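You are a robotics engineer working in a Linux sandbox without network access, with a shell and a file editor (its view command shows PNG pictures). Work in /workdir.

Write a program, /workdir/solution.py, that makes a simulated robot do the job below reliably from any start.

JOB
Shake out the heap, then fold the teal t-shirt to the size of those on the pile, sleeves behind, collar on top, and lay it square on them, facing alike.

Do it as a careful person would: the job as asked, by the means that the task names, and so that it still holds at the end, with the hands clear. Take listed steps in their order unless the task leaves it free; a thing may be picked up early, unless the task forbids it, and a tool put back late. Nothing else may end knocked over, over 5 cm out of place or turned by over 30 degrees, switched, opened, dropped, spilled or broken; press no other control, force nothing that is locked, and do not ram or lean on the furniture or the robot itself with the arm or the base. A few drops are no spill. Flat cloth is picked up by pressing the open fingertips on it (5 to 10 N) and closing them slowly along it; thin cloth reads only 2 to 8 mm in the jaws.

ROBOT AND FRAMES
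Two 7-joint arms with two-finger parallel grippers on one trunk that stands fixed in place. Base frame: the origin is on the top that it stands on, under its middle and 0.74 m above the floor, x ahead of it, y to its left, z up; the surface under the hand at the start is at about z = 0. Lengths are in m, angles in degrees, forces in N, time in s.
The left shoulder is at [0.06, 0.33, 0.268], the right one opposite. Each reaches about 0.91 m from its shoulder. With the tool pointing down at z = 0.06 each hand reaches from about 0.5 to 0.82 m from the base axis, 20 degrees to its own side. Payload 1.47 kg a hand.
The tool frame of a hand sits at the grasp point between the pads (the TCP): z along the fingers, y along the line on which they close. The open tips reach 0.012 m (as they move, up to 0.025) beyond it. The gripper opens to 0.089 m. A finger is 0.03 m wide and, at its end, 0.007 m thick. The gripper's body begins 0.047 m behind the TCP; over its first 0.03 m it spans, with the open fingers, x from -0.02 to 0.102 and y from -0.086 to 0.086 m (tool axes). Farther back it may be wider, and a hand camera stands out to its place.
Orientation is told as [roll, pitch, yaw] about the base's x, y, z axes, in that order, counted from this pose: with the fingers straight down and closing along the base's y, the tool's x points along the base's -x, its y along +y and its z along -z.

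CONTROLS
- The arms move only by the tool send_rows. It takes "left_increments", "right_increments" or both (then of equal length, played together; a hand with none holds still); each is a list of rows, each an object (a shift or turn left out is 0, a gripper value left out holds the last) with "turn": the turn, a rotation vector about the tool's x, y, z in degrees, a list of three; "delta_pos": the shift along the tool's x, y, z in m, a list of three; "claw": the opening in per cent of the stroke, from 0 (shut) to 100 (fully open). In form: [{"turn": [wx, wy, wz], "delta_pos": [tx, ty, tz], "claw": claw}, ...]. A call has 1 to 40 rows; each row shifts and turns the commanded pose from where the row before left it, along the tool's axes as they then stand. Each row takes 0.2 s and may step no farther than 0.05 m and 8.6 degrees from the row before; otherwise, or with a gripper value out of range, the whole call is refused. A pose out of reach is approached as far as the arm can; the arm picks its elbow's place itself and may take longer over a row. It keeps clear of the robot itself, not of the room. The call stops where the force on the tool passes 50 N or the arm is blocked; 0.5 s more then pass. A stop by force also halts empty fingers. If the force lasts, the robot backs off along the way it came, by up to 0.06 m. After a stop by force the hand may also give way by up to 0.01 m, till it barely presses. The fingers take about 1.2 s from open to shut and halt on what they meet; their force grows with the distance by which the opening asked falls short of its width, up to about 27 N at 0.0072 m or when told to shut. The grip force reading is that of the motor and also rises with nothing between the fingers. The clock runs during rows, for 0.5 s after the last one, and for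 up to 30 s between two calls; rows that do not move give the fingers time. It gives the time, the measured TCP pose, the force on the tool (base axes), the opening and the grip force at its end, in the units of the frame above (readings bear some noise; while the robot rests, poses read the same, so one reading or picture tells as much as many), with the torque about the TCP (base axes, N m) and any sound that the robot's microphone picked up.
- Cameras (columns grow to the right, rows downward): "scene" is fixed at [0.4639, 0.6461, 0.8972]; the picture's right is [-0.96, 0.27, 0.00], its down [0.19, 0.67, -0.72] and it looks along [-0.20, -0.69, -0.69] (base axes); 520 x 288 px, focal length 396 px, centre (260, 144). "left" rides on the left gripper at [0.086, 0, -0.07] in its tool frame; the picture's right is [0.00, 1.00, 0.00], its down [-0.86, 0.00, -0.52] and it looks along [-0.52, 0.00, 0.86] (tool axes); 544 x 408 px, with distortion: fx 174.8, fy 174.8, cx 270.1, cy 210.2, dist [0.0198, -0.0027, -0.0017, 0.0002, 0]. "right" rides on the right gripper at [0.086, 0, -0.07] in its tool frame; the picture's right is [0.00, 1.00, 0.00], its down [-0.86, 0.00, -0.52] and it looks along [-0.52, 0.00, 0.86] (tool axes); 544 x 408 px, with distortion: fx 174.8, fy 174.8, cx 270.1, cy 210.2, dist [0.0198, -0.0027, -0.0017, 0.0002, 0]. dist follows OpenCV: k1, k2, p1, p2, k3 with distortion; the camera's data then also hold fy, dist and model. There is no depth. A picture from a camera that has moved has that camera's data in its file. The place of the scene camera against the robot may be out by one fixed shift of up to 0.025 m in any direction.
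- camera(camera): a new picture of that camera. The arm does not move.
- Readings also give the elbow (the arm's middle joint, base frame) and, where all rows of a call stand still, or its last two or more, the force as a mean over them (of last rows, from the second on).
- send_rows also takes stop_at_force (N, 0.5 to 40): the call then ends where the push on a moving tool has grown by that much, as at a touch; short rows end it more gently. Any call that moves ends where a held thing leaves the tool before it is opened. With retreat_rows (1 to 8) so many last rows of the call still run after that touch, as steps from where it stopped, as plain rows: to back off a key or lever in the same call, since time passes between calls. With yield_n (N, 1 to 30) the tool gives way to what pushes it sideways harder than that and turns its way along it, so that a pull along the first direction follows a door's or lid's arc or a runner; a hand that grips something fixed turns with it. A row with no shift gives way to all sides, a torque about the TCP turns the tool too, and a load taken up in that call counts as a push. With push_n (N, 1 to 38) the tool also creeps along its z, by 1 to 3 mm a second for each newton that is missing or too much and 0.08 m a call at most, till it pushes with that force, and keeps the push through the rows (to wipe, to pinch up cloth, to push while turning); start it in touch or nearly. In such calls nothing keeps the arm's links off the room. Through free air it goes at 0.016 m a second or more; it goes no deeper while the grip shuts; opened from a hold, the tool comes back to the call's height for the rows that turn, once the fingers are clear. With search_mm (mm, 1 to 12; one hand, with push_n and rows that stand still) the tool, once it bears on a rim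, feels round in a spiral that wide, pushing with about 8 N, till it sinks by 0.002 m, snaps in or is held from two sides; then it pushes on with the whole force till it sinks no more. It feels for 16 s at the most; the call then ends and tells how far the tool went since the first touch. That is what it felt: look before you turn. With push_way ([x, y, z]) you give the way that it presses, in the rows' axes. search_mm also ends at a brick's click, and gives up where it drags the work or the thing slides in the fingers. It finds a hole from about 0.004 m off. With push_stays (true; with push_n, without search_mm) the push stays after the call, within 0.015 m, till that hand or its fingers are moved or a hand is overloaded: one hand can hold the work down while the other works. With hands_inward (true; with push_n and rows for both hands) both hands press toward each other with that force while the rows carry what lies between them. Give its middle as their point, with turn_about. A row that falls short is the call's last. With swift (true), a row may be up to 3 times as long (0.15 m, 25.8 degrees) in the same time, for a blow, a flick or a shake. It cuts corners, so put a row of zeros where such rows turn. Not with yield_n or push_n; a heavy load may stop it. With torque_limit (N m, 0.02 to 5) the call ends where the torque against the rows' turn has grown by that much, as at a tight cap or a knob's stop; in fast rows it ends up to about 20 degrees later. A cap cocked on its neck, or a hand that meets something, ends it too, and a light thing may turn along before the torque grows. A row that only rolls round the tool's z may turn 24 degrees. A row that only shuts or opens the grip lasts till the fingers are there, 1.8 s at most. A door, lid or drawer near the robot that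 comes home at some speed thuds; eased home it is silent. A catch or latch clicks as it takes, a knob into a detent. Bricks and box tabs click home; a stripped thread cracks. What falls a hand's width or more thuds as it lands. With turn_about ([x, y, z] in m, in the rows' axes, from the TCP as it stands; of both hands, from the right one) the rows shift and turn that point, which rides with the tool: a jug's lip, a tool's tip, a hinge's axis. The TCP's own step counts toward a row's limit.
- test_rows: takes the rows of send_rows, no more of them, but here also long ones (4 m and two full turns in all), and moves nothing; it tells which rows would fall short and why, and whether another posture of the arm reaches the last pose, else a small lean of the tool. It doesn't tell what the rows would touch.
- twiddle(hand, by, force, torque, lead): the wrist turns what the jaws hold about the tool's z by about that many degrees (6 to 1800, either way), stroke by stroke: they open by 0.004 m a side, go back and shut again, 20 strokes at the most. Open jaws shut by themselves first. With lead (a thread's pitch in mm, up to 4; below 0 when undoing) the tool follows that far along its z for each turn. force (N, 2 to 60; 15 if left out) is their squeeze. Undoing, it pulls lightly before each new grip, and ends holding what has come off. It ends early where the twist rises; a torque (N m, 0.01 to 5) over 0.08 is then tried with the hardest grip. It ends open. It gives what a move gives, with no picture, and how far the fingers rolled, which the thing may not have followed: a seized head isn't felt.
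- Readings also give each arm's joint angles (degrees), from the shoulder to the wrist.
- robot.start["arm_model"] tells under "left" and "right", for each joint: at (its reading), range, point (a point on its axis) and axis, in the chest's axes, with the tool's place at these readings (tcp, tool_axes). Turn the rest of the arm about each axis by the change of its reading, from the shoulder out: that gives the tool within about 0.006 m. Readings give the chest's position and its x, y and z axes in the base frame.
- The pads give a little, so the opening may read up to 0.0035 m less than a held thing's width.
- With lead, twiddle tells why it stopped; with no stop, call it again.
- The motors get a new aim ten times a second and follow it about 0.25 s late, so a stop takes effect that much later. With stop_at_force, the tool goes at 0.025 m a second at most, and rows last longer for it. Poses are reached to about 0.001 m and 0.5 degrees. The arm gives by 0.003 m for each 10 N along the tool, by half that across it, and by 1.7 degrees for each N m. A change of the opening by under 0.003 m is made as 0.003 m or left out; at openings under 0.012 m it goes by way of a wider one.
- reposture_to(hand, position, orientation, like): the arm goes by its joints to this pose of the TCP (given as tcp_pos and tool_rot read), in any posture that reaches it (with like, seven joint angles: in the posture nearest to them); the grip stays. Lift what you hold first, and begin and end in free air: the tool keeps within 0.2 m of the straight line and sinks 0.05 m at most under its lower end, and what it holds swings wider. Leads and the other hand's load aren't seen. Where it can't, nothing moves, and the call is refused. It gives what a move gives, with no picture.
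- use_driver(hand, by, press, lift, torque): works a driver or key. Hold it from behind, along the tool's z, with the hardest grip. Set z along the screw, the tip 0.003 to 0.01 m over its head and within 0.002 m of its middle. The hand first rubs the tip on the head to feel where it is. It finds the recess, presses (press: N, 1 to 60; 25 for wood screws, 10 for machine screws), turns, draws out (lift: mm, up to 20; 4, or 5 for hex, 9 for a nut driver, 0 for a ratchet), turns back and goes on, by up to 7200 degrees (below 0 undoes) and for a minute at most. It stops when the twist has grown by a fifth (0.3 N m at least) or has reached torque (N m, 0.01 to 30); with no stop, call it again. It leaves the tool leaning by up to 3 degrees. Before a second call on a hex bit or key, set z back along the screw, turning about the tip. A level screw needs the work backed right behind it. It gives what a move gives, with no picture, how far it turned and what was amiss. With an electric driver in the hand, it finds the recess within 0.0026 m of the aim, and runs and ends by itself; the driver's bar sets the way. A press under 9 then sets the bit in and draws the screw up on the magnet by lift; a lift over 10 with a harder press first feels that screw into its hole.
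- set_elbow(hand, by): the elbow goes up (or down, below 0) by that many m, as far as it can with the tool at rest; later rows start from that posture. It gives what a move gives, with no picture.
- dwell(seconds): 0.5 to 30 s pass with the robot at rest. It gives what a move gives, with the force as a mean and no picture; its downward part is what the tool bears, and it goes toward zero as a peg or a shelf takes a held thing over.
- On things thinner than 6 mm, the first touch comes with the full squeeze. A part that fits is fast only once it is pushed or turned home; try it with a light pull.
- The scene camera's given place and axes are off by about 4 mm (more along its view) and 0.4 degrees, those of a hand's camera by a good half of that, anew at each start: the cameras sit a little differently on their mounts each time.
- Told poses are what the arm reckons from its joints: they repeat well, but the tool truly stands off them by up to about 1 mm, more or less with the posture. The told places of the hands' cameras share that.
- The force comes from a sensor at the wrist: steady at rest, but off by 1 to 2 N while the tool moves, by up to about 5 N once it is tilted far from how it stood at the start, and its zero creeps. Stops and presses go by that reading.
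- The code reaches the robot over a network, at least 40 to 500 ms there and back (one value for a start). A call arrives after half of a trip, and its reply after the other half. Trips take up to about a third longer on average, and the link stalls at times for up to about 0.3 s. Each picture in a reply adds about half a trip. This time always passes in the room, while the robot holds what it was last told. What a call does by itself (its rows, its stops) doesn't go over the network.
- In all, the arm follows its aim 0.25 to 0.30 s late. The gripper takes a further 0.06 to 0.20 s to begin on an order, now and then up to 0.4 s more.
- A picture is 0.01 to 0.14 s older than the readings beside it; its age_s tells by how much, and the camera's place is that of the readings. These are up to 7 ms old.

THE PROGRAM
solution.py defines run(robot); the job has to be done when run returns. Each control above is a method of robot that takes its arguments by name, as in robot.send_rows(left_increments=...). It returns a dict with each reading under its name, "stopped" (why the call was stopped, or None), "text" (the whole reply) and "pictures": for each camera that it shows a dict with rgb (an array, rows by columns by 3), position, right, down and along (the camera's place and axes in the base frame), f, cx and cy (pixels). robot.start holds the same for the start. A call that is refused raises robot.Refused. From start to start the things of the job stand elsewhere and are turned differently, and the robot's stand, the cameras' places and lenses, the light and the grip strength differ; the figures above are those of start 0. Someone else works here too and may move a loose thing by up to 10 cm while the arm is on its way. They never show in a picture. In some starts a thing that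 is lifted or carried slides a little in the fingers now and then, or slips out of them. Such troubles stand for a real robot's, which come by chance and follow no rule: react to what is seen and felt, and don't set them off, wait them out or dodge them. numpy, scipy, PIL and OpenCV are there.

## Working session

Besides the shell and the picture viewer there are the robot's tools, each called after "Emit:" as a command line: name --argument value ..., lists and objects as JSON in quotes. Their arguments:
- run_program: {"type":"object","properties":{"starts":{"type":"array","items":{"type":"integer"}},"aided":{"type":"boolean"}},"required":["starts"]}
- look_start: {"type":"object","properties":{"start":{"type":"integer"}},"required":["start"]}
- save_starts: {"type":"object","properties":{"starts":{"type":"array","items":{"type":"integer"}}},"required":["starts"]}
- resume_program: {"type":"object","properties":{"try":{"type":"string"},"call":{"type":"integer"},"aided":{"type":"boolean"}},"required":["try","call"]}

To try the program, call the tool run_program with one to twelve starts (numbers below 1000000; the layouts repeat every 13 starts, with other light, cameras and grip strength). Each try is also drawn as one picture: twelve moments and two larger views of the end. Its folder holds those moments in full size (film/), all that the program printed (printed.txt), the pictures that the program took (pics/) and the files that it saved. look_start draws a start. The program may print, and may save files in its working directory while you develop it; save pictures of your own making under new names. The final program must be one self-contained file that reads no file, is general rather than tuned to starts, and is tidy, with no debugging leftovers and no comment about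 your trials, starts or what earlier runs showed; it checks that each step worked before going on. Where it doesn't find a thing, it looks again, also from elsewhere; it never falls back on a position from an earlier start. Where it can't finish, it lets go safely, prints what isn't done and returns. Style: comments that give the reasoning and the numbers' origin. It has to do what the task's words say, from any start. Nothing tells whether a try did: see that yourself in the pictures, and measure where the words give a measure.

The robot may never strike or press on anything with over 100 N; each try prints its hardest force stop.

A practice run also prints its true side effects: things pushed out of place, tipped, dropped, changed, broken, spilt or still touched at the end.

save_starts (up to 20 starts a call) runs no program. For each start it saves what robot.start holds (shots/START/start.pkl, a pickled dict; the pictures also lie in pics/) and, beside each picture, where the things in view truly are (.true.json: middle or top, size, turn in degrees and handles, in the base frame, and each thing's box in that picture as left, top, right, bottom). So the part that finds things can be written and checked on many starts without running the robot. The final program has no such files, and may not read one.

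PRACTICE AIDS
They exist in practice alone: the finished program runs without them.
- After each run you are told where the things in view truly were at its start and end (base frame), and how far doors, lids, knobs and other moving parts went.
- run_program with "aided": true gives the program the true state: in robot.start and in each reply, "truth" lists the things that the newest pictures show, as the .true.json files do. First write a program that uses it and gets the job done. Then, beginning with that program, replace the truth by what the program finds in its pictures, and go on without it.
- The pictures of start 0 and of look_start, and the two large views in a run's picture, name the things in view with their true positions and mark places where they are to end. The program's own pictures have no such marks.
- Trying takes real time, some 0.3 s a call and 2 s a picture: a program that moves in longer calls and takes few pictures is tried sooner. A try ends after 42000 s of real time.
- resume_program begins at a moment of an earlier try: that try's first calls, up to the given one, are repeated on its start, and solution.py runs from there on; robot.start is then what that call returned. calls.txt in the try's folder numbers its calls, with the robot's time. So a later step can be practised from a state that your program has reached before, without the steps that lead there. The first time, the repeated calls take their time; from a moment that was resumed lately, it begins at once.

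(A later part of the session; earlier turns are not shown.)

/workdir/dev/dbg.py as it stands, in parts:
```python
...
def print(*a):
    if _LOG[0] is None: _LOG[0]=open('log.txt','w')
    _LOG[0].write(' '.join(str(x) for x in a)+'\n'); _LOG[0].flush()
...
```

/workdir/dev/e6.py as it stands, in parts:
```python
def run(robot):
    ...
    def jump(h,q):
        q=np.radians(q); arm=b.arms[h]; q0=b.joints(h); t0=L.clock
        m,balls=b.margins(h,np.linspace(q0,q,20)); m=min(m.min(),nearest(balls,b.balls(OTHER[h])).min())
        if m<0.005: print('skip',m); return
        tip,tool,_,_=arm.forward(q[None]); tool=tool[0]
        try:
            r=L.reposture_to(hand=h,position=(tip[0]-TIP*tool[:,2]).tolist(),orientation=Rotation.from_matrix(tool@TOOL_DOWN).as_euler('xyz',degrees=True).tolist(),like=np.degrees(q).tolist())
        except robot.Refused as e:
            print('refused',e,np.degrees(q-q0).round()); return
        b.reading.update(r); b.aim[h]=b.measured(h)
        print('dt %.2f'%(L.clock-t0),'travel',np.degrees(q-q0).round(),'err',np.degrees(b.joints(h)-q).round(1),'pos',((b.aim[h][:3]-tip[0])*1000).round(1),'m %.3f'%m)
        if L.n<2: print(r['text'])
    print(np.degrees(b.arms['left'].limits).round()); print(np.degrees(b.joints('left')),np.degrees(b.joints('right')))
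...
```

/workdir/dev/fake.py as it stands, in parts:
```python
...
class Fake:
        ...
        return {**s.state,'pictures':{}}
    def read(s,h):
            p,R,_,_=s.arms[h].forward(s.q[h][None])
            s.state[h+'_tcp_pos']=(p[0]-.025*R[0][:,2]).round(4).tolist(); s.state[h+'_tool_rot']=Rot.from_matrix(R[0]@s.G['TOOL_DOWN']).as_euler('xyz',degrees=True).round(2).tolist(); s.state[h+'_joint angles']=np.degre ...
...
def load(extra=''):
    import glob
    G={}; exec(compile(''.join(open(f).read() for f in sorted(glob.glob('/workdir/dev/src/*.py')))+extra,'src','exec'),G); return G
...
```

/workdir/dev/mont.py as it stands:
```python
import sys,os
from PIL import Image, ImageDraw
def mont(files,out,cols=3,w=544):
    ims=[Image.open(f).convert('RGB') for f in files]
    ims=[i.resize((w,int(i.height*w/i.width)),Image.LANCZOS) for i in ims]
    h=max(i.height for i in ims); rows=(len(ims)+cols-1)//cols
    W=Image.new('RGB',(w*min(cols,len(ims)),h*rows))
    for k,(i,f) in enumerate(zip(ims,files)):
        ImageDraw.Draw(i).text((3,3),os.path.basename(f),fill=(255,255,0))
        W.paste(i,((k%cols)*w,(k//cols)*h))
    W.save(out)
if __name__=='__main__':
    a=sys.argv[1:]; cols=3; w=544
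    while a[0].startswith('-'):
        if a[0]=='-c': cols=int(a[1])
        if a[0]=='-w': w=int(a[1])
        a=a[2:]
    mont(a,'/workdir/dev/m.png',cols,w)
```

```bash
cd /workdir/dev; sed -i "s/^    def read(s,h):/    def read(s,h):\n            Rot=s.G['Rotation']/" fake.py; python3 - <<'E'
import fake,os,numpy as np
os.chdir('/tmp/fk')
G=fake.load(open('/workdir/dev/dbg.py').read()+open('/workdir/dev/e6.py').read().replace("if L.n<2: print(r['text'])","")); G['print']=print
G['run'](fake.Fake(8,G))
E
```

```text
[[-175.  175.]
 [-116.  118.]
 [-175.  175.]
 [  -3.  181.]
 [-175.  175.]
 [ -95.  178.]
 [-175.  175.]]
[  35.5   -7.5    5.6  115.8    0.8   71.7 -139.2] [-68.6 -20.9  40.5 130.7  14.6  66.1 144.1]
[1] t=2 real=0 repost | L (0.128 0.414 0.210) F[0.0, 0.0, 0.0] g88.7
dt 2.00 travel [  6.   7.  -6.   4.  -1. -12.   0.] err [0. 0. 0. 0. 0. 0. 0.] pos [-0. -0.  0.] m 0.036
[2] t=4 real=0 repost | L (0.128 0.414 0.210) F[0.0, 0.0, 0.0] g88.7
dt 2.00 travel [  0.   0.   0.   0.   0.   0. 139.] err [0. 0. 0. 0. 0. 0. 0.] pos [-0. -0.  0.] m 0.037
[3] t=6 real=0 repost | L (0.128 0.414 0.210) F[0.0, 0.0, 0.0] g88.7
dt 2.00 travel [-50.   0.  50.   0.   0.   0.   0.] err [-0.  0.  0.  0.  0.  0.  0.] pos [ 0. -0. -0.] m 0.037
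[4] t=8 real=0 repost | L (0.168 0.382 0.215) F[0.0, 0.0, 0.0] g88.7
dt 2.00 travel [ 50. -10. -50.  10.   0.   0.   0.] err [0. 0. 0. 0. 0. 0. 0.] pos [ 0. -0. -0.] m 0.037
[5] t=10 real=0 repost | L (0.139 0.116 0.182) F[0.0, 0.0, 0.0] g88.7
dt 2.00 travel [-40. -10.   0.  15.   0.  -5.   0.] err [-0.  0.  0.  0.  0.  0.  0.] pos [ 0.  0. -0.] m 0.018
[6] t=12 real=0 repost | L (0.435 -0.223 0.182) F[0.0, 0.0, 0.0] g88.7
dt 2.00 travel [-80.   0.   0.   0.   0.   0.   0.] err [0. 0. 0. 0. 0. 0. 0.] pos [-0.  0. -0.] m 0.029
[7] t=14 real=0 repost | L (0.418 -0.335 0.210) F[0.0, 0.0, 0.0] g88.7
dt 2.00 travel [  0.  20.   0. -25.   0.   5. 160.] err [0. 0. 0. 0. 0. 0. 0.] pos [-0. -0.  0.] m 0.022
[8] t=16 real=0 repost | L (0.418 -0.335 0.210) F[0.0, 0.0, 0.0] g88.7
dt 2.00 travel [   0.    0.    0.    0.    0.    0. -320.] err [0. 0. 0. 0. 0. 0. 0.] pos [-0. -0.  0.] m 0.022
[9] t=18 real=0 repost | L (0.394 -0.488 0.266) F[0.0, 0.0, 0.0] g88.7
dt 2.00 travel [  0.  30.   0. -50.   0.  20. 160.] err [0. 0. 0. 0. 0. 0. 0.] pos [-0. -0.  0.] m 0.022
[10] t=20 real=0 repost | L (0.435 -0.223 0.182) F[0.0, 0.0, 0.0] g88.7
dt 2.00 travel [  0. -50.   0.  75.   0. -25.   0.] err [0. 0. 0. 0. 0. 0. 0.] pos [-0.  0. -0.] m 0.064
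[11] t=22 real=0 repost | L (0.216 0.343 0.182) F[0.0, 0.0, 0.0] g88.7
dt 2.00 travel [120.   0.   0.   0.   0.   0.   0.] err [0. 0. 0. 0. 0. 0. 0.] pos [ 0. -0. -0.] m 0.029
[12] t=24 real=0 repost | L (0.363 0.450 0.182) F[0.0, 0.0, 0.0] g88.7
dt 2.00 travel [30.  0.  0.  0.  0.  0.  0.] err [0. 0. 0. 0. 0. 0. 0.] pos [ 0.  0. -0.] m 0.064
[13] t=26 real=0 repost | L (0.335 0.437 0.182) F[0.0, 0.0, 0.0] g88.7
dt 2.00 travel [-5.  0.  0.  0.  0.  0.  0.] err [0. 0. 0. 0. 0. 0. 0.] pos [-0. -0. -0.] m 0.064
[14] t=28 real=0 repost | L (0.466 -0.226 0.182) F[0.0, 0.0, 0.0] g88.7
dt 2.00 travel [-150.    0.    0.    0.    0.    0.    0.] err [0. 0. 0. 0. 0. 0. 0.] pos [-0. -0. -0.] m 0.029
```

```bash
cd /workdir/dev; python3 mont.py ../shots/8/pics/*left.png ../shots/8/pics/*right.png ../shots/8/pics/*scene.png ../shots/5/pics/*left.png ../shots/5/pics/*right.png ../shots/5/pics/*scene.png
```

```text
(no output)
```

View /workdir/dev/m.png

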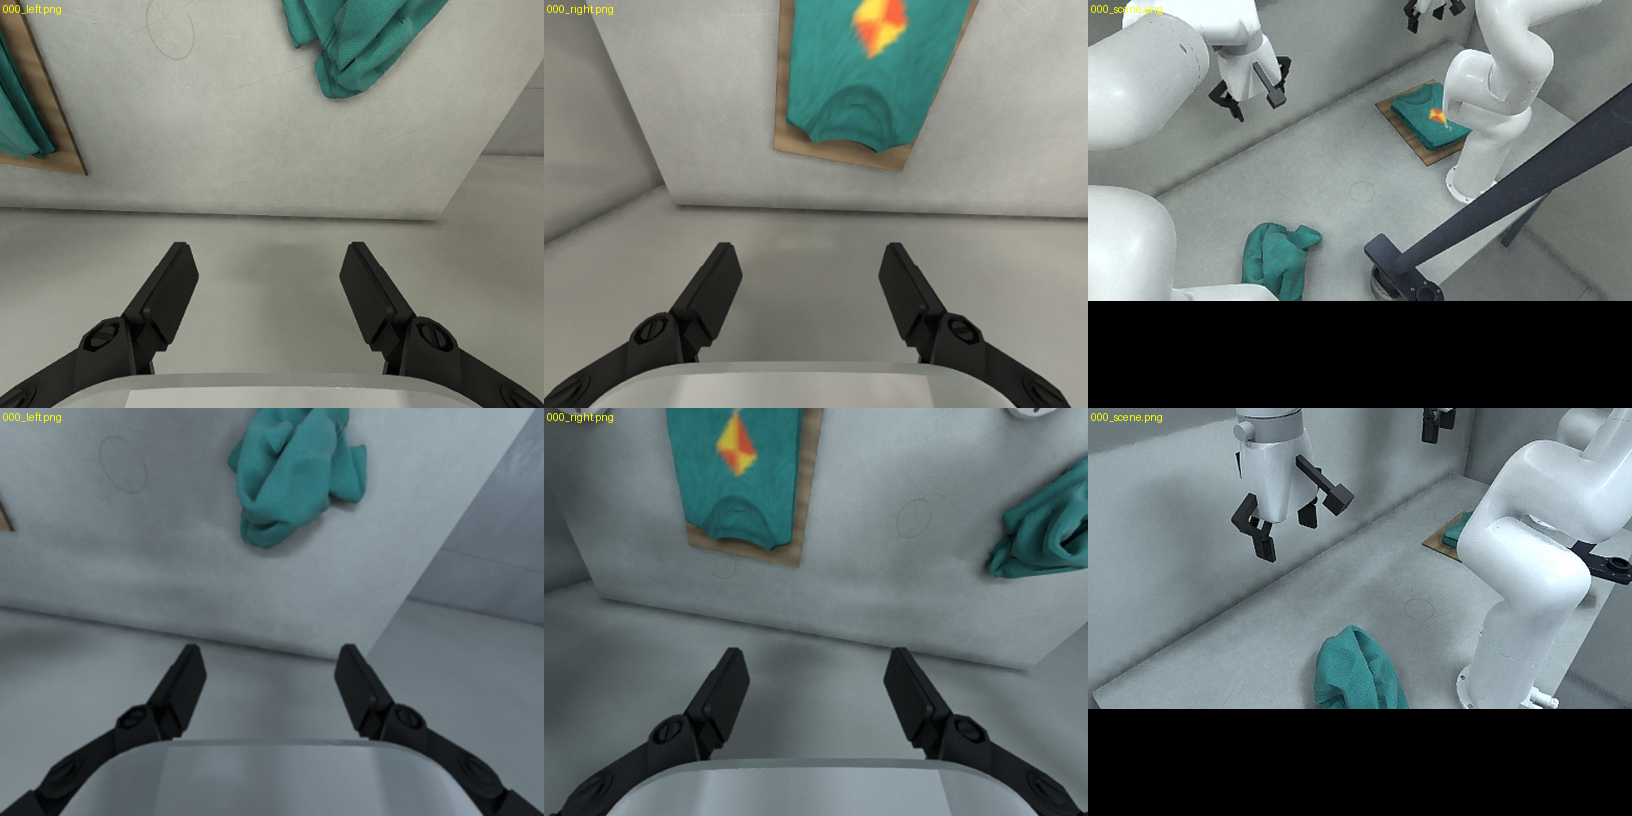

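Emit:
run_program --starts '[8]'

```text
start 8: the program ran to its end; ended at 39 s after 14 calls; force stops 0; side effects: none; picture: runs/008_start8/film.png
truly, at the start (base frame, m): teal t-shirt middle [0.19, 0.175, 0.032], its own corners (two of the hem, then the upper outer ends) [[0.201, 0.217, 0.001], [0.218, 0.167, 0.002], [0.197, 0.061, 0.001], [0.137, 0.214, 0.001]], the middle of its top edge [0.186, 0.14, 0.044], 20% lying open; folded teal t-shirt middle [0.281, -0.419, 0.039], turned -99.0 degrees; folded teal t-shirt middle [0.288, -0.425, 0.018], turned -100.0 degrees; display board middle [0.285, -0.418, 0.004], turned -100.0 degrees
truly, at the end (base frame, m): teal t-shirt middle [0.19, 0.175, 0.032], its own corners (two of the hem, then the upper outer ends) [[0.201, 0.217, 0.001], [0.218, 0.167, 0.002], [0.197, 0.061, 0.001], [0.137, 0.214, 0.001]], the middle of its top edge [0.186, 0.14, 0.044], 20% lying open; folded teal t-shirt middle [0.281, -0.419, 0.039], turned -99.0 degrees; folded teal t-shirt middle [0.288, -0.425, 0.018], turned -100.0 degrees; display board middle [0.285, -0.418, 0.004], turned -100.0 degrees
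```

```bash
cd /workdir/runs; d=$(ls -dt */ | head -1); echo $d; cut -c1-260 $d/log.txt
```

```text
008_start8/
[[-175.  175.]
 [-116.  118.]
 [-175.  175.]
 [  -3.  181.]
 [-175.  175.]
 [ -95.  178.]
 [-175.  175.]]
[  35.5   -7.5    5.6  115.8    0.8   71.7 -139.2] [-68.6 -20.9  40.5 130.7  14.6  66.1 144.1]
[1] t=1.1 real=3 repost | L (0.128 0.414 0.210) F[0.0, 0.8, 0.0] g88.7
dt 1.10 travel [  6.   7.  -6.   4.  -1. -12.   0.] err [-5.9  0.1  5.9 -0.1  0.   0.2 -0.1] pos [-0.4  0.1  0. ] m 0.036
clock: 1.1
left_tcp_pos: [0.4091, 0.025, 0.2102]
left_tool_rot: [0.1, 0.1, -0.5]
left_wrist_force: [0.0, 0.8, 0.0]
left_torque: [-0.11, 0.0, 0.0]
left_finger_gap: 0.0887
left_grip_force: 0.1
left_joint angles: [35.2, 0.1, 5.9, 119.9, 0.0, 60.2, -139.3]
left_elbow: [0.0999, 0.2948, 0.5611]
right_tcp_pos: [0.4181, -0.4859, 0.2395]
right_tool_rot: [-0.1, 0.0, 0.0]
right_wrist_force: [0.0, 0.0, -0.1]
right_torque: [-0.01, 0.0, 0.0]
right_finger_gap: 0.0887
right_grip_force: 0.0
right_joint angles: [-68.6, -20.9, 40.6, 130.7, 14.6, 66.1, 144.1]
right_elbow: [0.067, -0.255, 0.5559]
chest position: [-0.0001, -0.0002, 0.268]
chest axes: [[1.0, 0.0, 0.0], [0.0, 1.0, 0.0], [0.0, 0.0, 1.0]]
[2] t=4.6 real=9 repost | L (0.128 0.414 0.210) F[0.0, 0.2, 0.1] g88.7
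dt 3.50 travel [  6.  -0.  -6.   0.   0.  -0. 139.] err [-7.4  0.1  7.4 -0.1  0.1  0.1 -0.1] pos [-0.5  0.4 -0.4] m 0.037
[3] t=6.2 real=13 repost | L (0.128 0.414 0.210) F[0.0, 0.2, 0.0] g88.7
dt 1.60 travel [-43.  -0.  43.   0.  -0.  -0.   0.] err [ 42.6   0.1 -42.6  -0.1   0.1   0.1  -0.2] pos [-0.5  0.3 -0.2] m 0.037
[4] t=7.2 real=15 repost | L (0.168 0.381 0.215) F[0.0, 0.4, 0.0] g88.7
dt 1.00 travel [  7. -10.  -7.  10.  -0.  -0.   0.] err [-1.7 -0.1  1.6  0.1  0.4 -0.1 -0.5] pos [-0.3  0.2  0.2] m 0.037
[5] t=9.5 real=20 repost | L (0.139 0.117 0.182) F[0.3, 0.0, -0.2] g88.7
dt 2.30 travel [-38. -10.  -2.  15.  -0.  -5.   0.] err [ 0.3  0.1  0.  -0.1 -0.2  0.1  0.3] pos [ 0.3 -0.9  0.4] m 0.018
[6] t=12.6 real=25 repost | L (0.436 -0.223 0.181) F[0.4, 0.2, -0.1] g88.7
dt 3.10 travel [-80.  -0.   0.   0.   0.  -0.  -0.] err [ 2.1 -0.2 -2.3  0.2 -0.7 -0.1  0.3] pos [-0.6 -0.3 -0.4] m 0.029
[7] t=16.5 real=35 repost | L (0.418 -0.335 0.210) F[0.1, 0.0, 0.2] g88.7
dt 3.90 travel [ -2.  20.   2. -25.   1.   5. 160.] err [-2.5 -0.1  2.4  0.1  0.3 -0.1 -0.2] pos [0.  0.2 0.2] m 0.022
[8] t=23.5 real=52 repost | L (0.418 -0.335 0.210) F[0.4, 0.0, -0.1] g88.7
dt 7.00 travel [   3.    0.   -2.   -0.   -0.    0. -320.] err [ 7.2 -0.2 -7.2  0.2  0.  -0.3 -0.1] pos [ 0.3  0.  -0.1] m 0.022
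[9] t=27.4 real=59 repost | L (0.393 -0.488 0.265) F[0.1, 0.0, 0.3] g88.7
dt 3.90 travel [ -7.  30.   7. -50.   0.  20. 160.] err [ 2.4  0.1 -3.4 -0.1  1.6  0.1 -0.7] pos [ 0.5  0.  -0.4] m 0.022
[10] t=29.6 real=64 repost | L (0.435 -0.222 0.181) F[0.5, 0.3, -0.3] g88.7
dt 2.20 travel [ -2. -50.   3.  75.  -2. -25.   1.] err [ 2.5 -0.2 -2.3  0.2 -1.2 -0.1  1. ] pos [ 0.  -0.6 -0.2] m 0.064
[11] t=32.9 real=73 repost | L (0.216 0.343 0.182) F[0.4, 0.3, -0.1] g88.7
dt 3.30 travel [118.   0.   2.  -0.   1.   0.  -1.] err [ 0.4  0.2 -0.3 -0.2 -0.2  0.2  0.4] pos [-0.1 -0.3 -0. ] m 0.029
[12] t=34.3 real=77 repost | L (0.363 0.450 0.182) F[0.4, 0.1, 0.1] g88.7
dt 1.40 travel [30. -0.  0.  0.  0. -0. -0.] err [-0.9  0.1  1.1 -0.1  0.1  0.  -0.2] pos [-0.3 -0.4  0.2] m 0.064
[13] t=35.1 real=79 repost | L (0.334 0.437 0.181) F[0.2, 0.2, 0.4] g88.7
dt 0.80 travel [-4. -0. -1.  0. -0.  0.  0.] err [ 1.   0.1 -1.  -0.1 -0.5  0.   0.4] pos [ 0.6  0.1 -0.2] m 0.064
[14] t=38.8 real=89 repost | L (0.466 -0.226 0.182) F[0.0, 0.5, 0.3] g88.7
dt 3.70 travel [-151.   -0.    1.    0.    0.    0.   -0.] err [ 2.1  0.1 -2.1 -0.2 -0.7  0.3  0.6] pos [-0.2  0.1  0.3] m 0.029
```

```bash
cd /workdir/runs; cut -c1-110 007_start8/log.txt | head -70
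```

```text
room [0.55344998 0.43360595] -2.25
[1] t=2.6 real=6 | L [0.22, 0.238, 0.282] F[-0.3, 0.7, 0.4] g39.9 | R [0.263, -0.323, 0.267] F[-0.4, 0.6, -0.4
[2] cam left
[3] cam right
    view v01_survey
   hang plan [0.19  0.057] 0.025 5.9 cpu 0.8
[4] t=6.9 real=20 | L [0.188, 0.057, 0.041] F[0.0, 0.1, 0.2] g50.0
[5] t=12.1 real=113 | L [0.189, 0.057, 0.025] F[-0.4, 1.1, 6.5] g3.6
[6] t=15.3 real=171 | L [0.363, -0.131, 0.5] F[-2.5, 2.1, -1.0] g3.6
    hung corners [[0.348, -0.235, 0.011], [0.272, -0.146, 0.181], [0.366, -0.154, 0.494], [0.349, -0.15, 0.044
[7] t=17.5 real=216 | L [0.361, -0.132, 0.501] F[-2.2, 2.2, -1.4] g3.6
    shaken corners [[0.426, -0.155, 0.002], [0.312, -0.206, 0.165], [0.364, -0.156, 0.494], [0.351, -0.118, 0.
[8] t=20.9 real=307 | L [0.414, 0.335, 0.06] F[0.3, 0.2, -0.3] g3.2
    trailed corners [[0.465, -0.085, 0.002], [0.329, 0.081, 0.022], [0.413, 0.345, 0.037], [0.357, -0.003, 0.0
[9] t=23.5 real=385 | R [0.225, -0.013, 0.282] F[-0.3, 0.1, 0.1] g39.6
[10] cam right
[11] t=25.5 real=444 | R [0.225, -0.013, 0.282] F[-0.3, 0.1, 0.0] g39.6
    view v02_tip
length 0.4078207524481771
   spread plan 0.39 0.0 14.9 cpu 2.2
[12] t=30.1 real=552 | L [0.414, 0.335, 0.061] F[0.3, 0.4, -0.4] g3.2 | R [0.47, -0.064, 0.036] F[-4.0, 0.3, 0
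[13] t=39.1 real=789 | R [0.473, -0.063, 0.027] F[-0.3, 0.0, 6.9] g3.6
[14] t=42.2 real=865 | L [0.15, 0.254, 0.434] F[0.0, -0.5, -0.1] g3.2 | R [0.139, -0.154, 0.43] F[0.1, -0.5, -
    lifted corners [[0.137, -0.165, 0.396], [0.111, 0.023, 0.269], [0.161, 0.266, 0.414], [0.14, 0.012, 0.119]
[15] t=44.5 real=931 | L [0.15, 0.286, 0.433] F[0.0, -2.9, -0.1] g3.2 | R [0.139, -0.185, 0.433] F[0.2, 1.6, -
    stretched 0.468 corners [[0.137, -0.195, 0.398], [0.122, 0.035, 0.302], [0.161, 0.297, 0.413], [0.144, 0.0
[16] t=46.3 real=978 | L [0.15, 0.275, 0.433] F[0.7, -1.2, -0.1] g3.2 | R [0.14, -0.175, 0.433] F[0.3, 0.1, -0
    shaken corners [[0.138, -0.186, 0.399], [0.121, 0.036, 0.28], [0.161, 0.287, 0.413], [0.101, 0.013, 0.137]
[17] t=50.5 real=1087 | L [0.504, 0.257, 0.032] F[0.0, -1.5, -0.2] g3.2 | R [0.487, -0.164, 0.033] F[-1.7, 1.8
    laid corners [[0.505, -0.195, 0.027], [0.359, 0.042, 0.022], [0.519, 0.272, 0.019], [0.25, 0.003, 0.002]] 
[18] t=52.3 real=1132 | L [0.505, 0.256, 0.032] F[0.6, -1.4, 1.2] g39.9 | R [0.488, -0.164, 0.033] F[-0.8, 1.4
[19] t=56.1 real=1168 | L [0.387, 0.159, 0.299] F[-0.2, 0.3, 0.1] g40.5 | R [0.216, -0.125, 0.282] F[-0.1, -0.
[20] cam left
[21] cam right
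[22] t=58.1 real=1174 | L [0.387, 0.159, 0.299] F[0.0, 0.3, 0.3] g40.5
    view v03_spread
    spread corners [[0.494, -0.192, 0.015], [0.36, 0.042, 0.021], [0.521, 0.263, 0.012], [0.25, 0.003, 0.002]]
hem inside [0.         0.04947727] 0.26965162710430657
   spread plan 0.39 0.009 25.3 cpu 0.8
[23] t=63.0 real=1192 | L [0.513, 0.299, 0.042] F[0.4, -0.3, 0.7] g40.5 | R [0.262, 0.019, 0.04] F[0.3, -0.2, 
[24] t=64.0 real=1213 | L [0.514, 0.298, 0.032] F[-0.8, -1.7, 7.5] g40.8 | R [0.262, 0.019, 0.029] F[-1.0, -1.
[25] t=67.6 real=1316 | L [0.515, 0.298, 0.033] F[1.5, -1.5, 8.3] g3.6 | R [0.263, 0.02, 0.029] F[-0.2, 0.2, 6
[26] t=71.0 real=1402 | L [0.156, 0.249, 0.432] F[0.1, -0.1, -0.6] g3.6 | R [0.13, -0.138, 0.433] F[-0.6, 0.7,
    lifted corners [[0.15, -0.133, 0.101], [0.158, 0.167, 0.07], [0.164, 0.219, 0.405], [0.136, -0.148, 0.407]
[27] t=73.0 real=1443 | L [0.157, 0.27, 0.434] F[0.5, -2.5, -0.7] g3.6 | R [0.129, -0.162, 0.433] F[-0.3, 3.3,
    stretched 0.443 corners [[0.155, -0.123, 0.106], [0.162, 0.173, 0.082], [0.165, 0.24, 0.409], [0.135, -0.1
[28] t=74.8 real=1474 | L [0.157, 0.261, 0.432] F[0.2, -0.9, -0.6] g3.6 | R [0.13, -0.153, 0.432] F[-0.5, 1.1,
    shaken corners [[0.133, -0.125, 0.101], [0.144, 0.171, 0.073], [0.165, 0.231, 0.407], [0.135, -0.163, 0.40
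[29] t=78.5 real=1547 | L [0.505, 0.243, 0.034] F[-0.9, -1.4, 5.2] g3.6 | R [0.486, -0.154, 0.031] F[-1.5, 2.3
    laid corners [[0.215, -0.117, 0.002], [0.198, 0.183, 0.002], [0.528, 0.217, 0.018], [0.492, -0.176, 0.015]
[30] t=80.7 real=1594 | L [0.504, 0.243, 0.035] F[0.3, -1.1, 2.8] g39.6 | R [0.486, -0.154, 0.031] F[-0.5, 1.1
[31] t=83.0 real=1616 | L [0.386, 0.13, 0.301] F[-0.1, 0.3, 0.0] g39.6 | R [0.376, -0.13, 0.211] F[0.1, -0.5, 
[32] cam left
[33] cam right
    view v04_spread
    spread corners [[0.215, -0.117, 0.002], [0.198, 0.183, 0.002], [0.54, 0.22, 0.004], [0.505, -0.178, 0.016]
hem inside [0.004 0.   ] 0.30048128061494944
   spread plan 0.39 0.014 20.5 cpu 1.0
[34] t=87.7 real=1637 | L [0.226, 0.157, 0.041] F[-0.1, 1.2, -0.7] g39.6 | R [0.24, -0.09, 0.041] F[0.4, -0.4,
[35] t=88.7 real=1652 | L [0.226, 0.158, 0.03] F[-1.7, 1.6, 7.4] g39.6 | R [0.24, -0.089, 0.03] F[-0.9, -0.6, 
[36] t=96.3 real=1790 | L [0.228, 0.157, 0.031] F[-0.2, -1.0, 6.8] g4.1 | R [0.241, -0.088, 0.031] F[0.4, 1.0,
[37] t=98.9 real=1833 | L [0.144, 0.184, 0.434] F[0.3, -2.7, 0.5] g3.6 | R [0.144, -0.074, 0.432] F[0.4, 1.2, 
    lifted corners [[0.127, -0.055, 0.391], [0.161, 0.193, 0.39], [0.187, 0.236, 0.116], [0.168, -0.116, 0.108
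[38] t=100.2 real=1853 | L [0.144, 0.191, 0.434] F[0.0, -4.5, 0.0] g3.6 | R [0.144, -0.08, 0.433] F[0.2, 3.5, 
    stretched 0.261 corners [[0.127, -0.067, 0.39], [0.16, 0.197, 0.391], [0.181, 0.22, 0.112], [0.162, -0.104
[39] t=102.0 real=1882 | L [0.142, 0.18, 0.432] F[-0.5, -1.2, 0.2] g3.6 | R [0.144, -0.072, 0.432] F[0.0, -0.1
    shaken corners [[0.127, -0.061, 0.388], [0.156, 0.187, 0.39], [0.14, 0.22, 0.113], [0.105, -0.097, 0.108]]
[40] t=105.8 real=1944 | L [0.507, 0.162, 0.037] F[-2.6, -0.6, 0.3] g3.6 | R [0.486, -0.074, 0.032] F[-1.3, 2.
    laid corners [[0.49, -0.075, 0.002], [0.508, 0.176, 0.003], [0.245, 0.194, 0.022], [0.26, -0.151, 0.009]] 
[41] t=107.6 real=1974 | L [0.508, 0.163, 0.037] F[-2.9, -0.1, -1.2] g39.6 | R [0.486, -0.073, 0.033] F[-1.0, 
```

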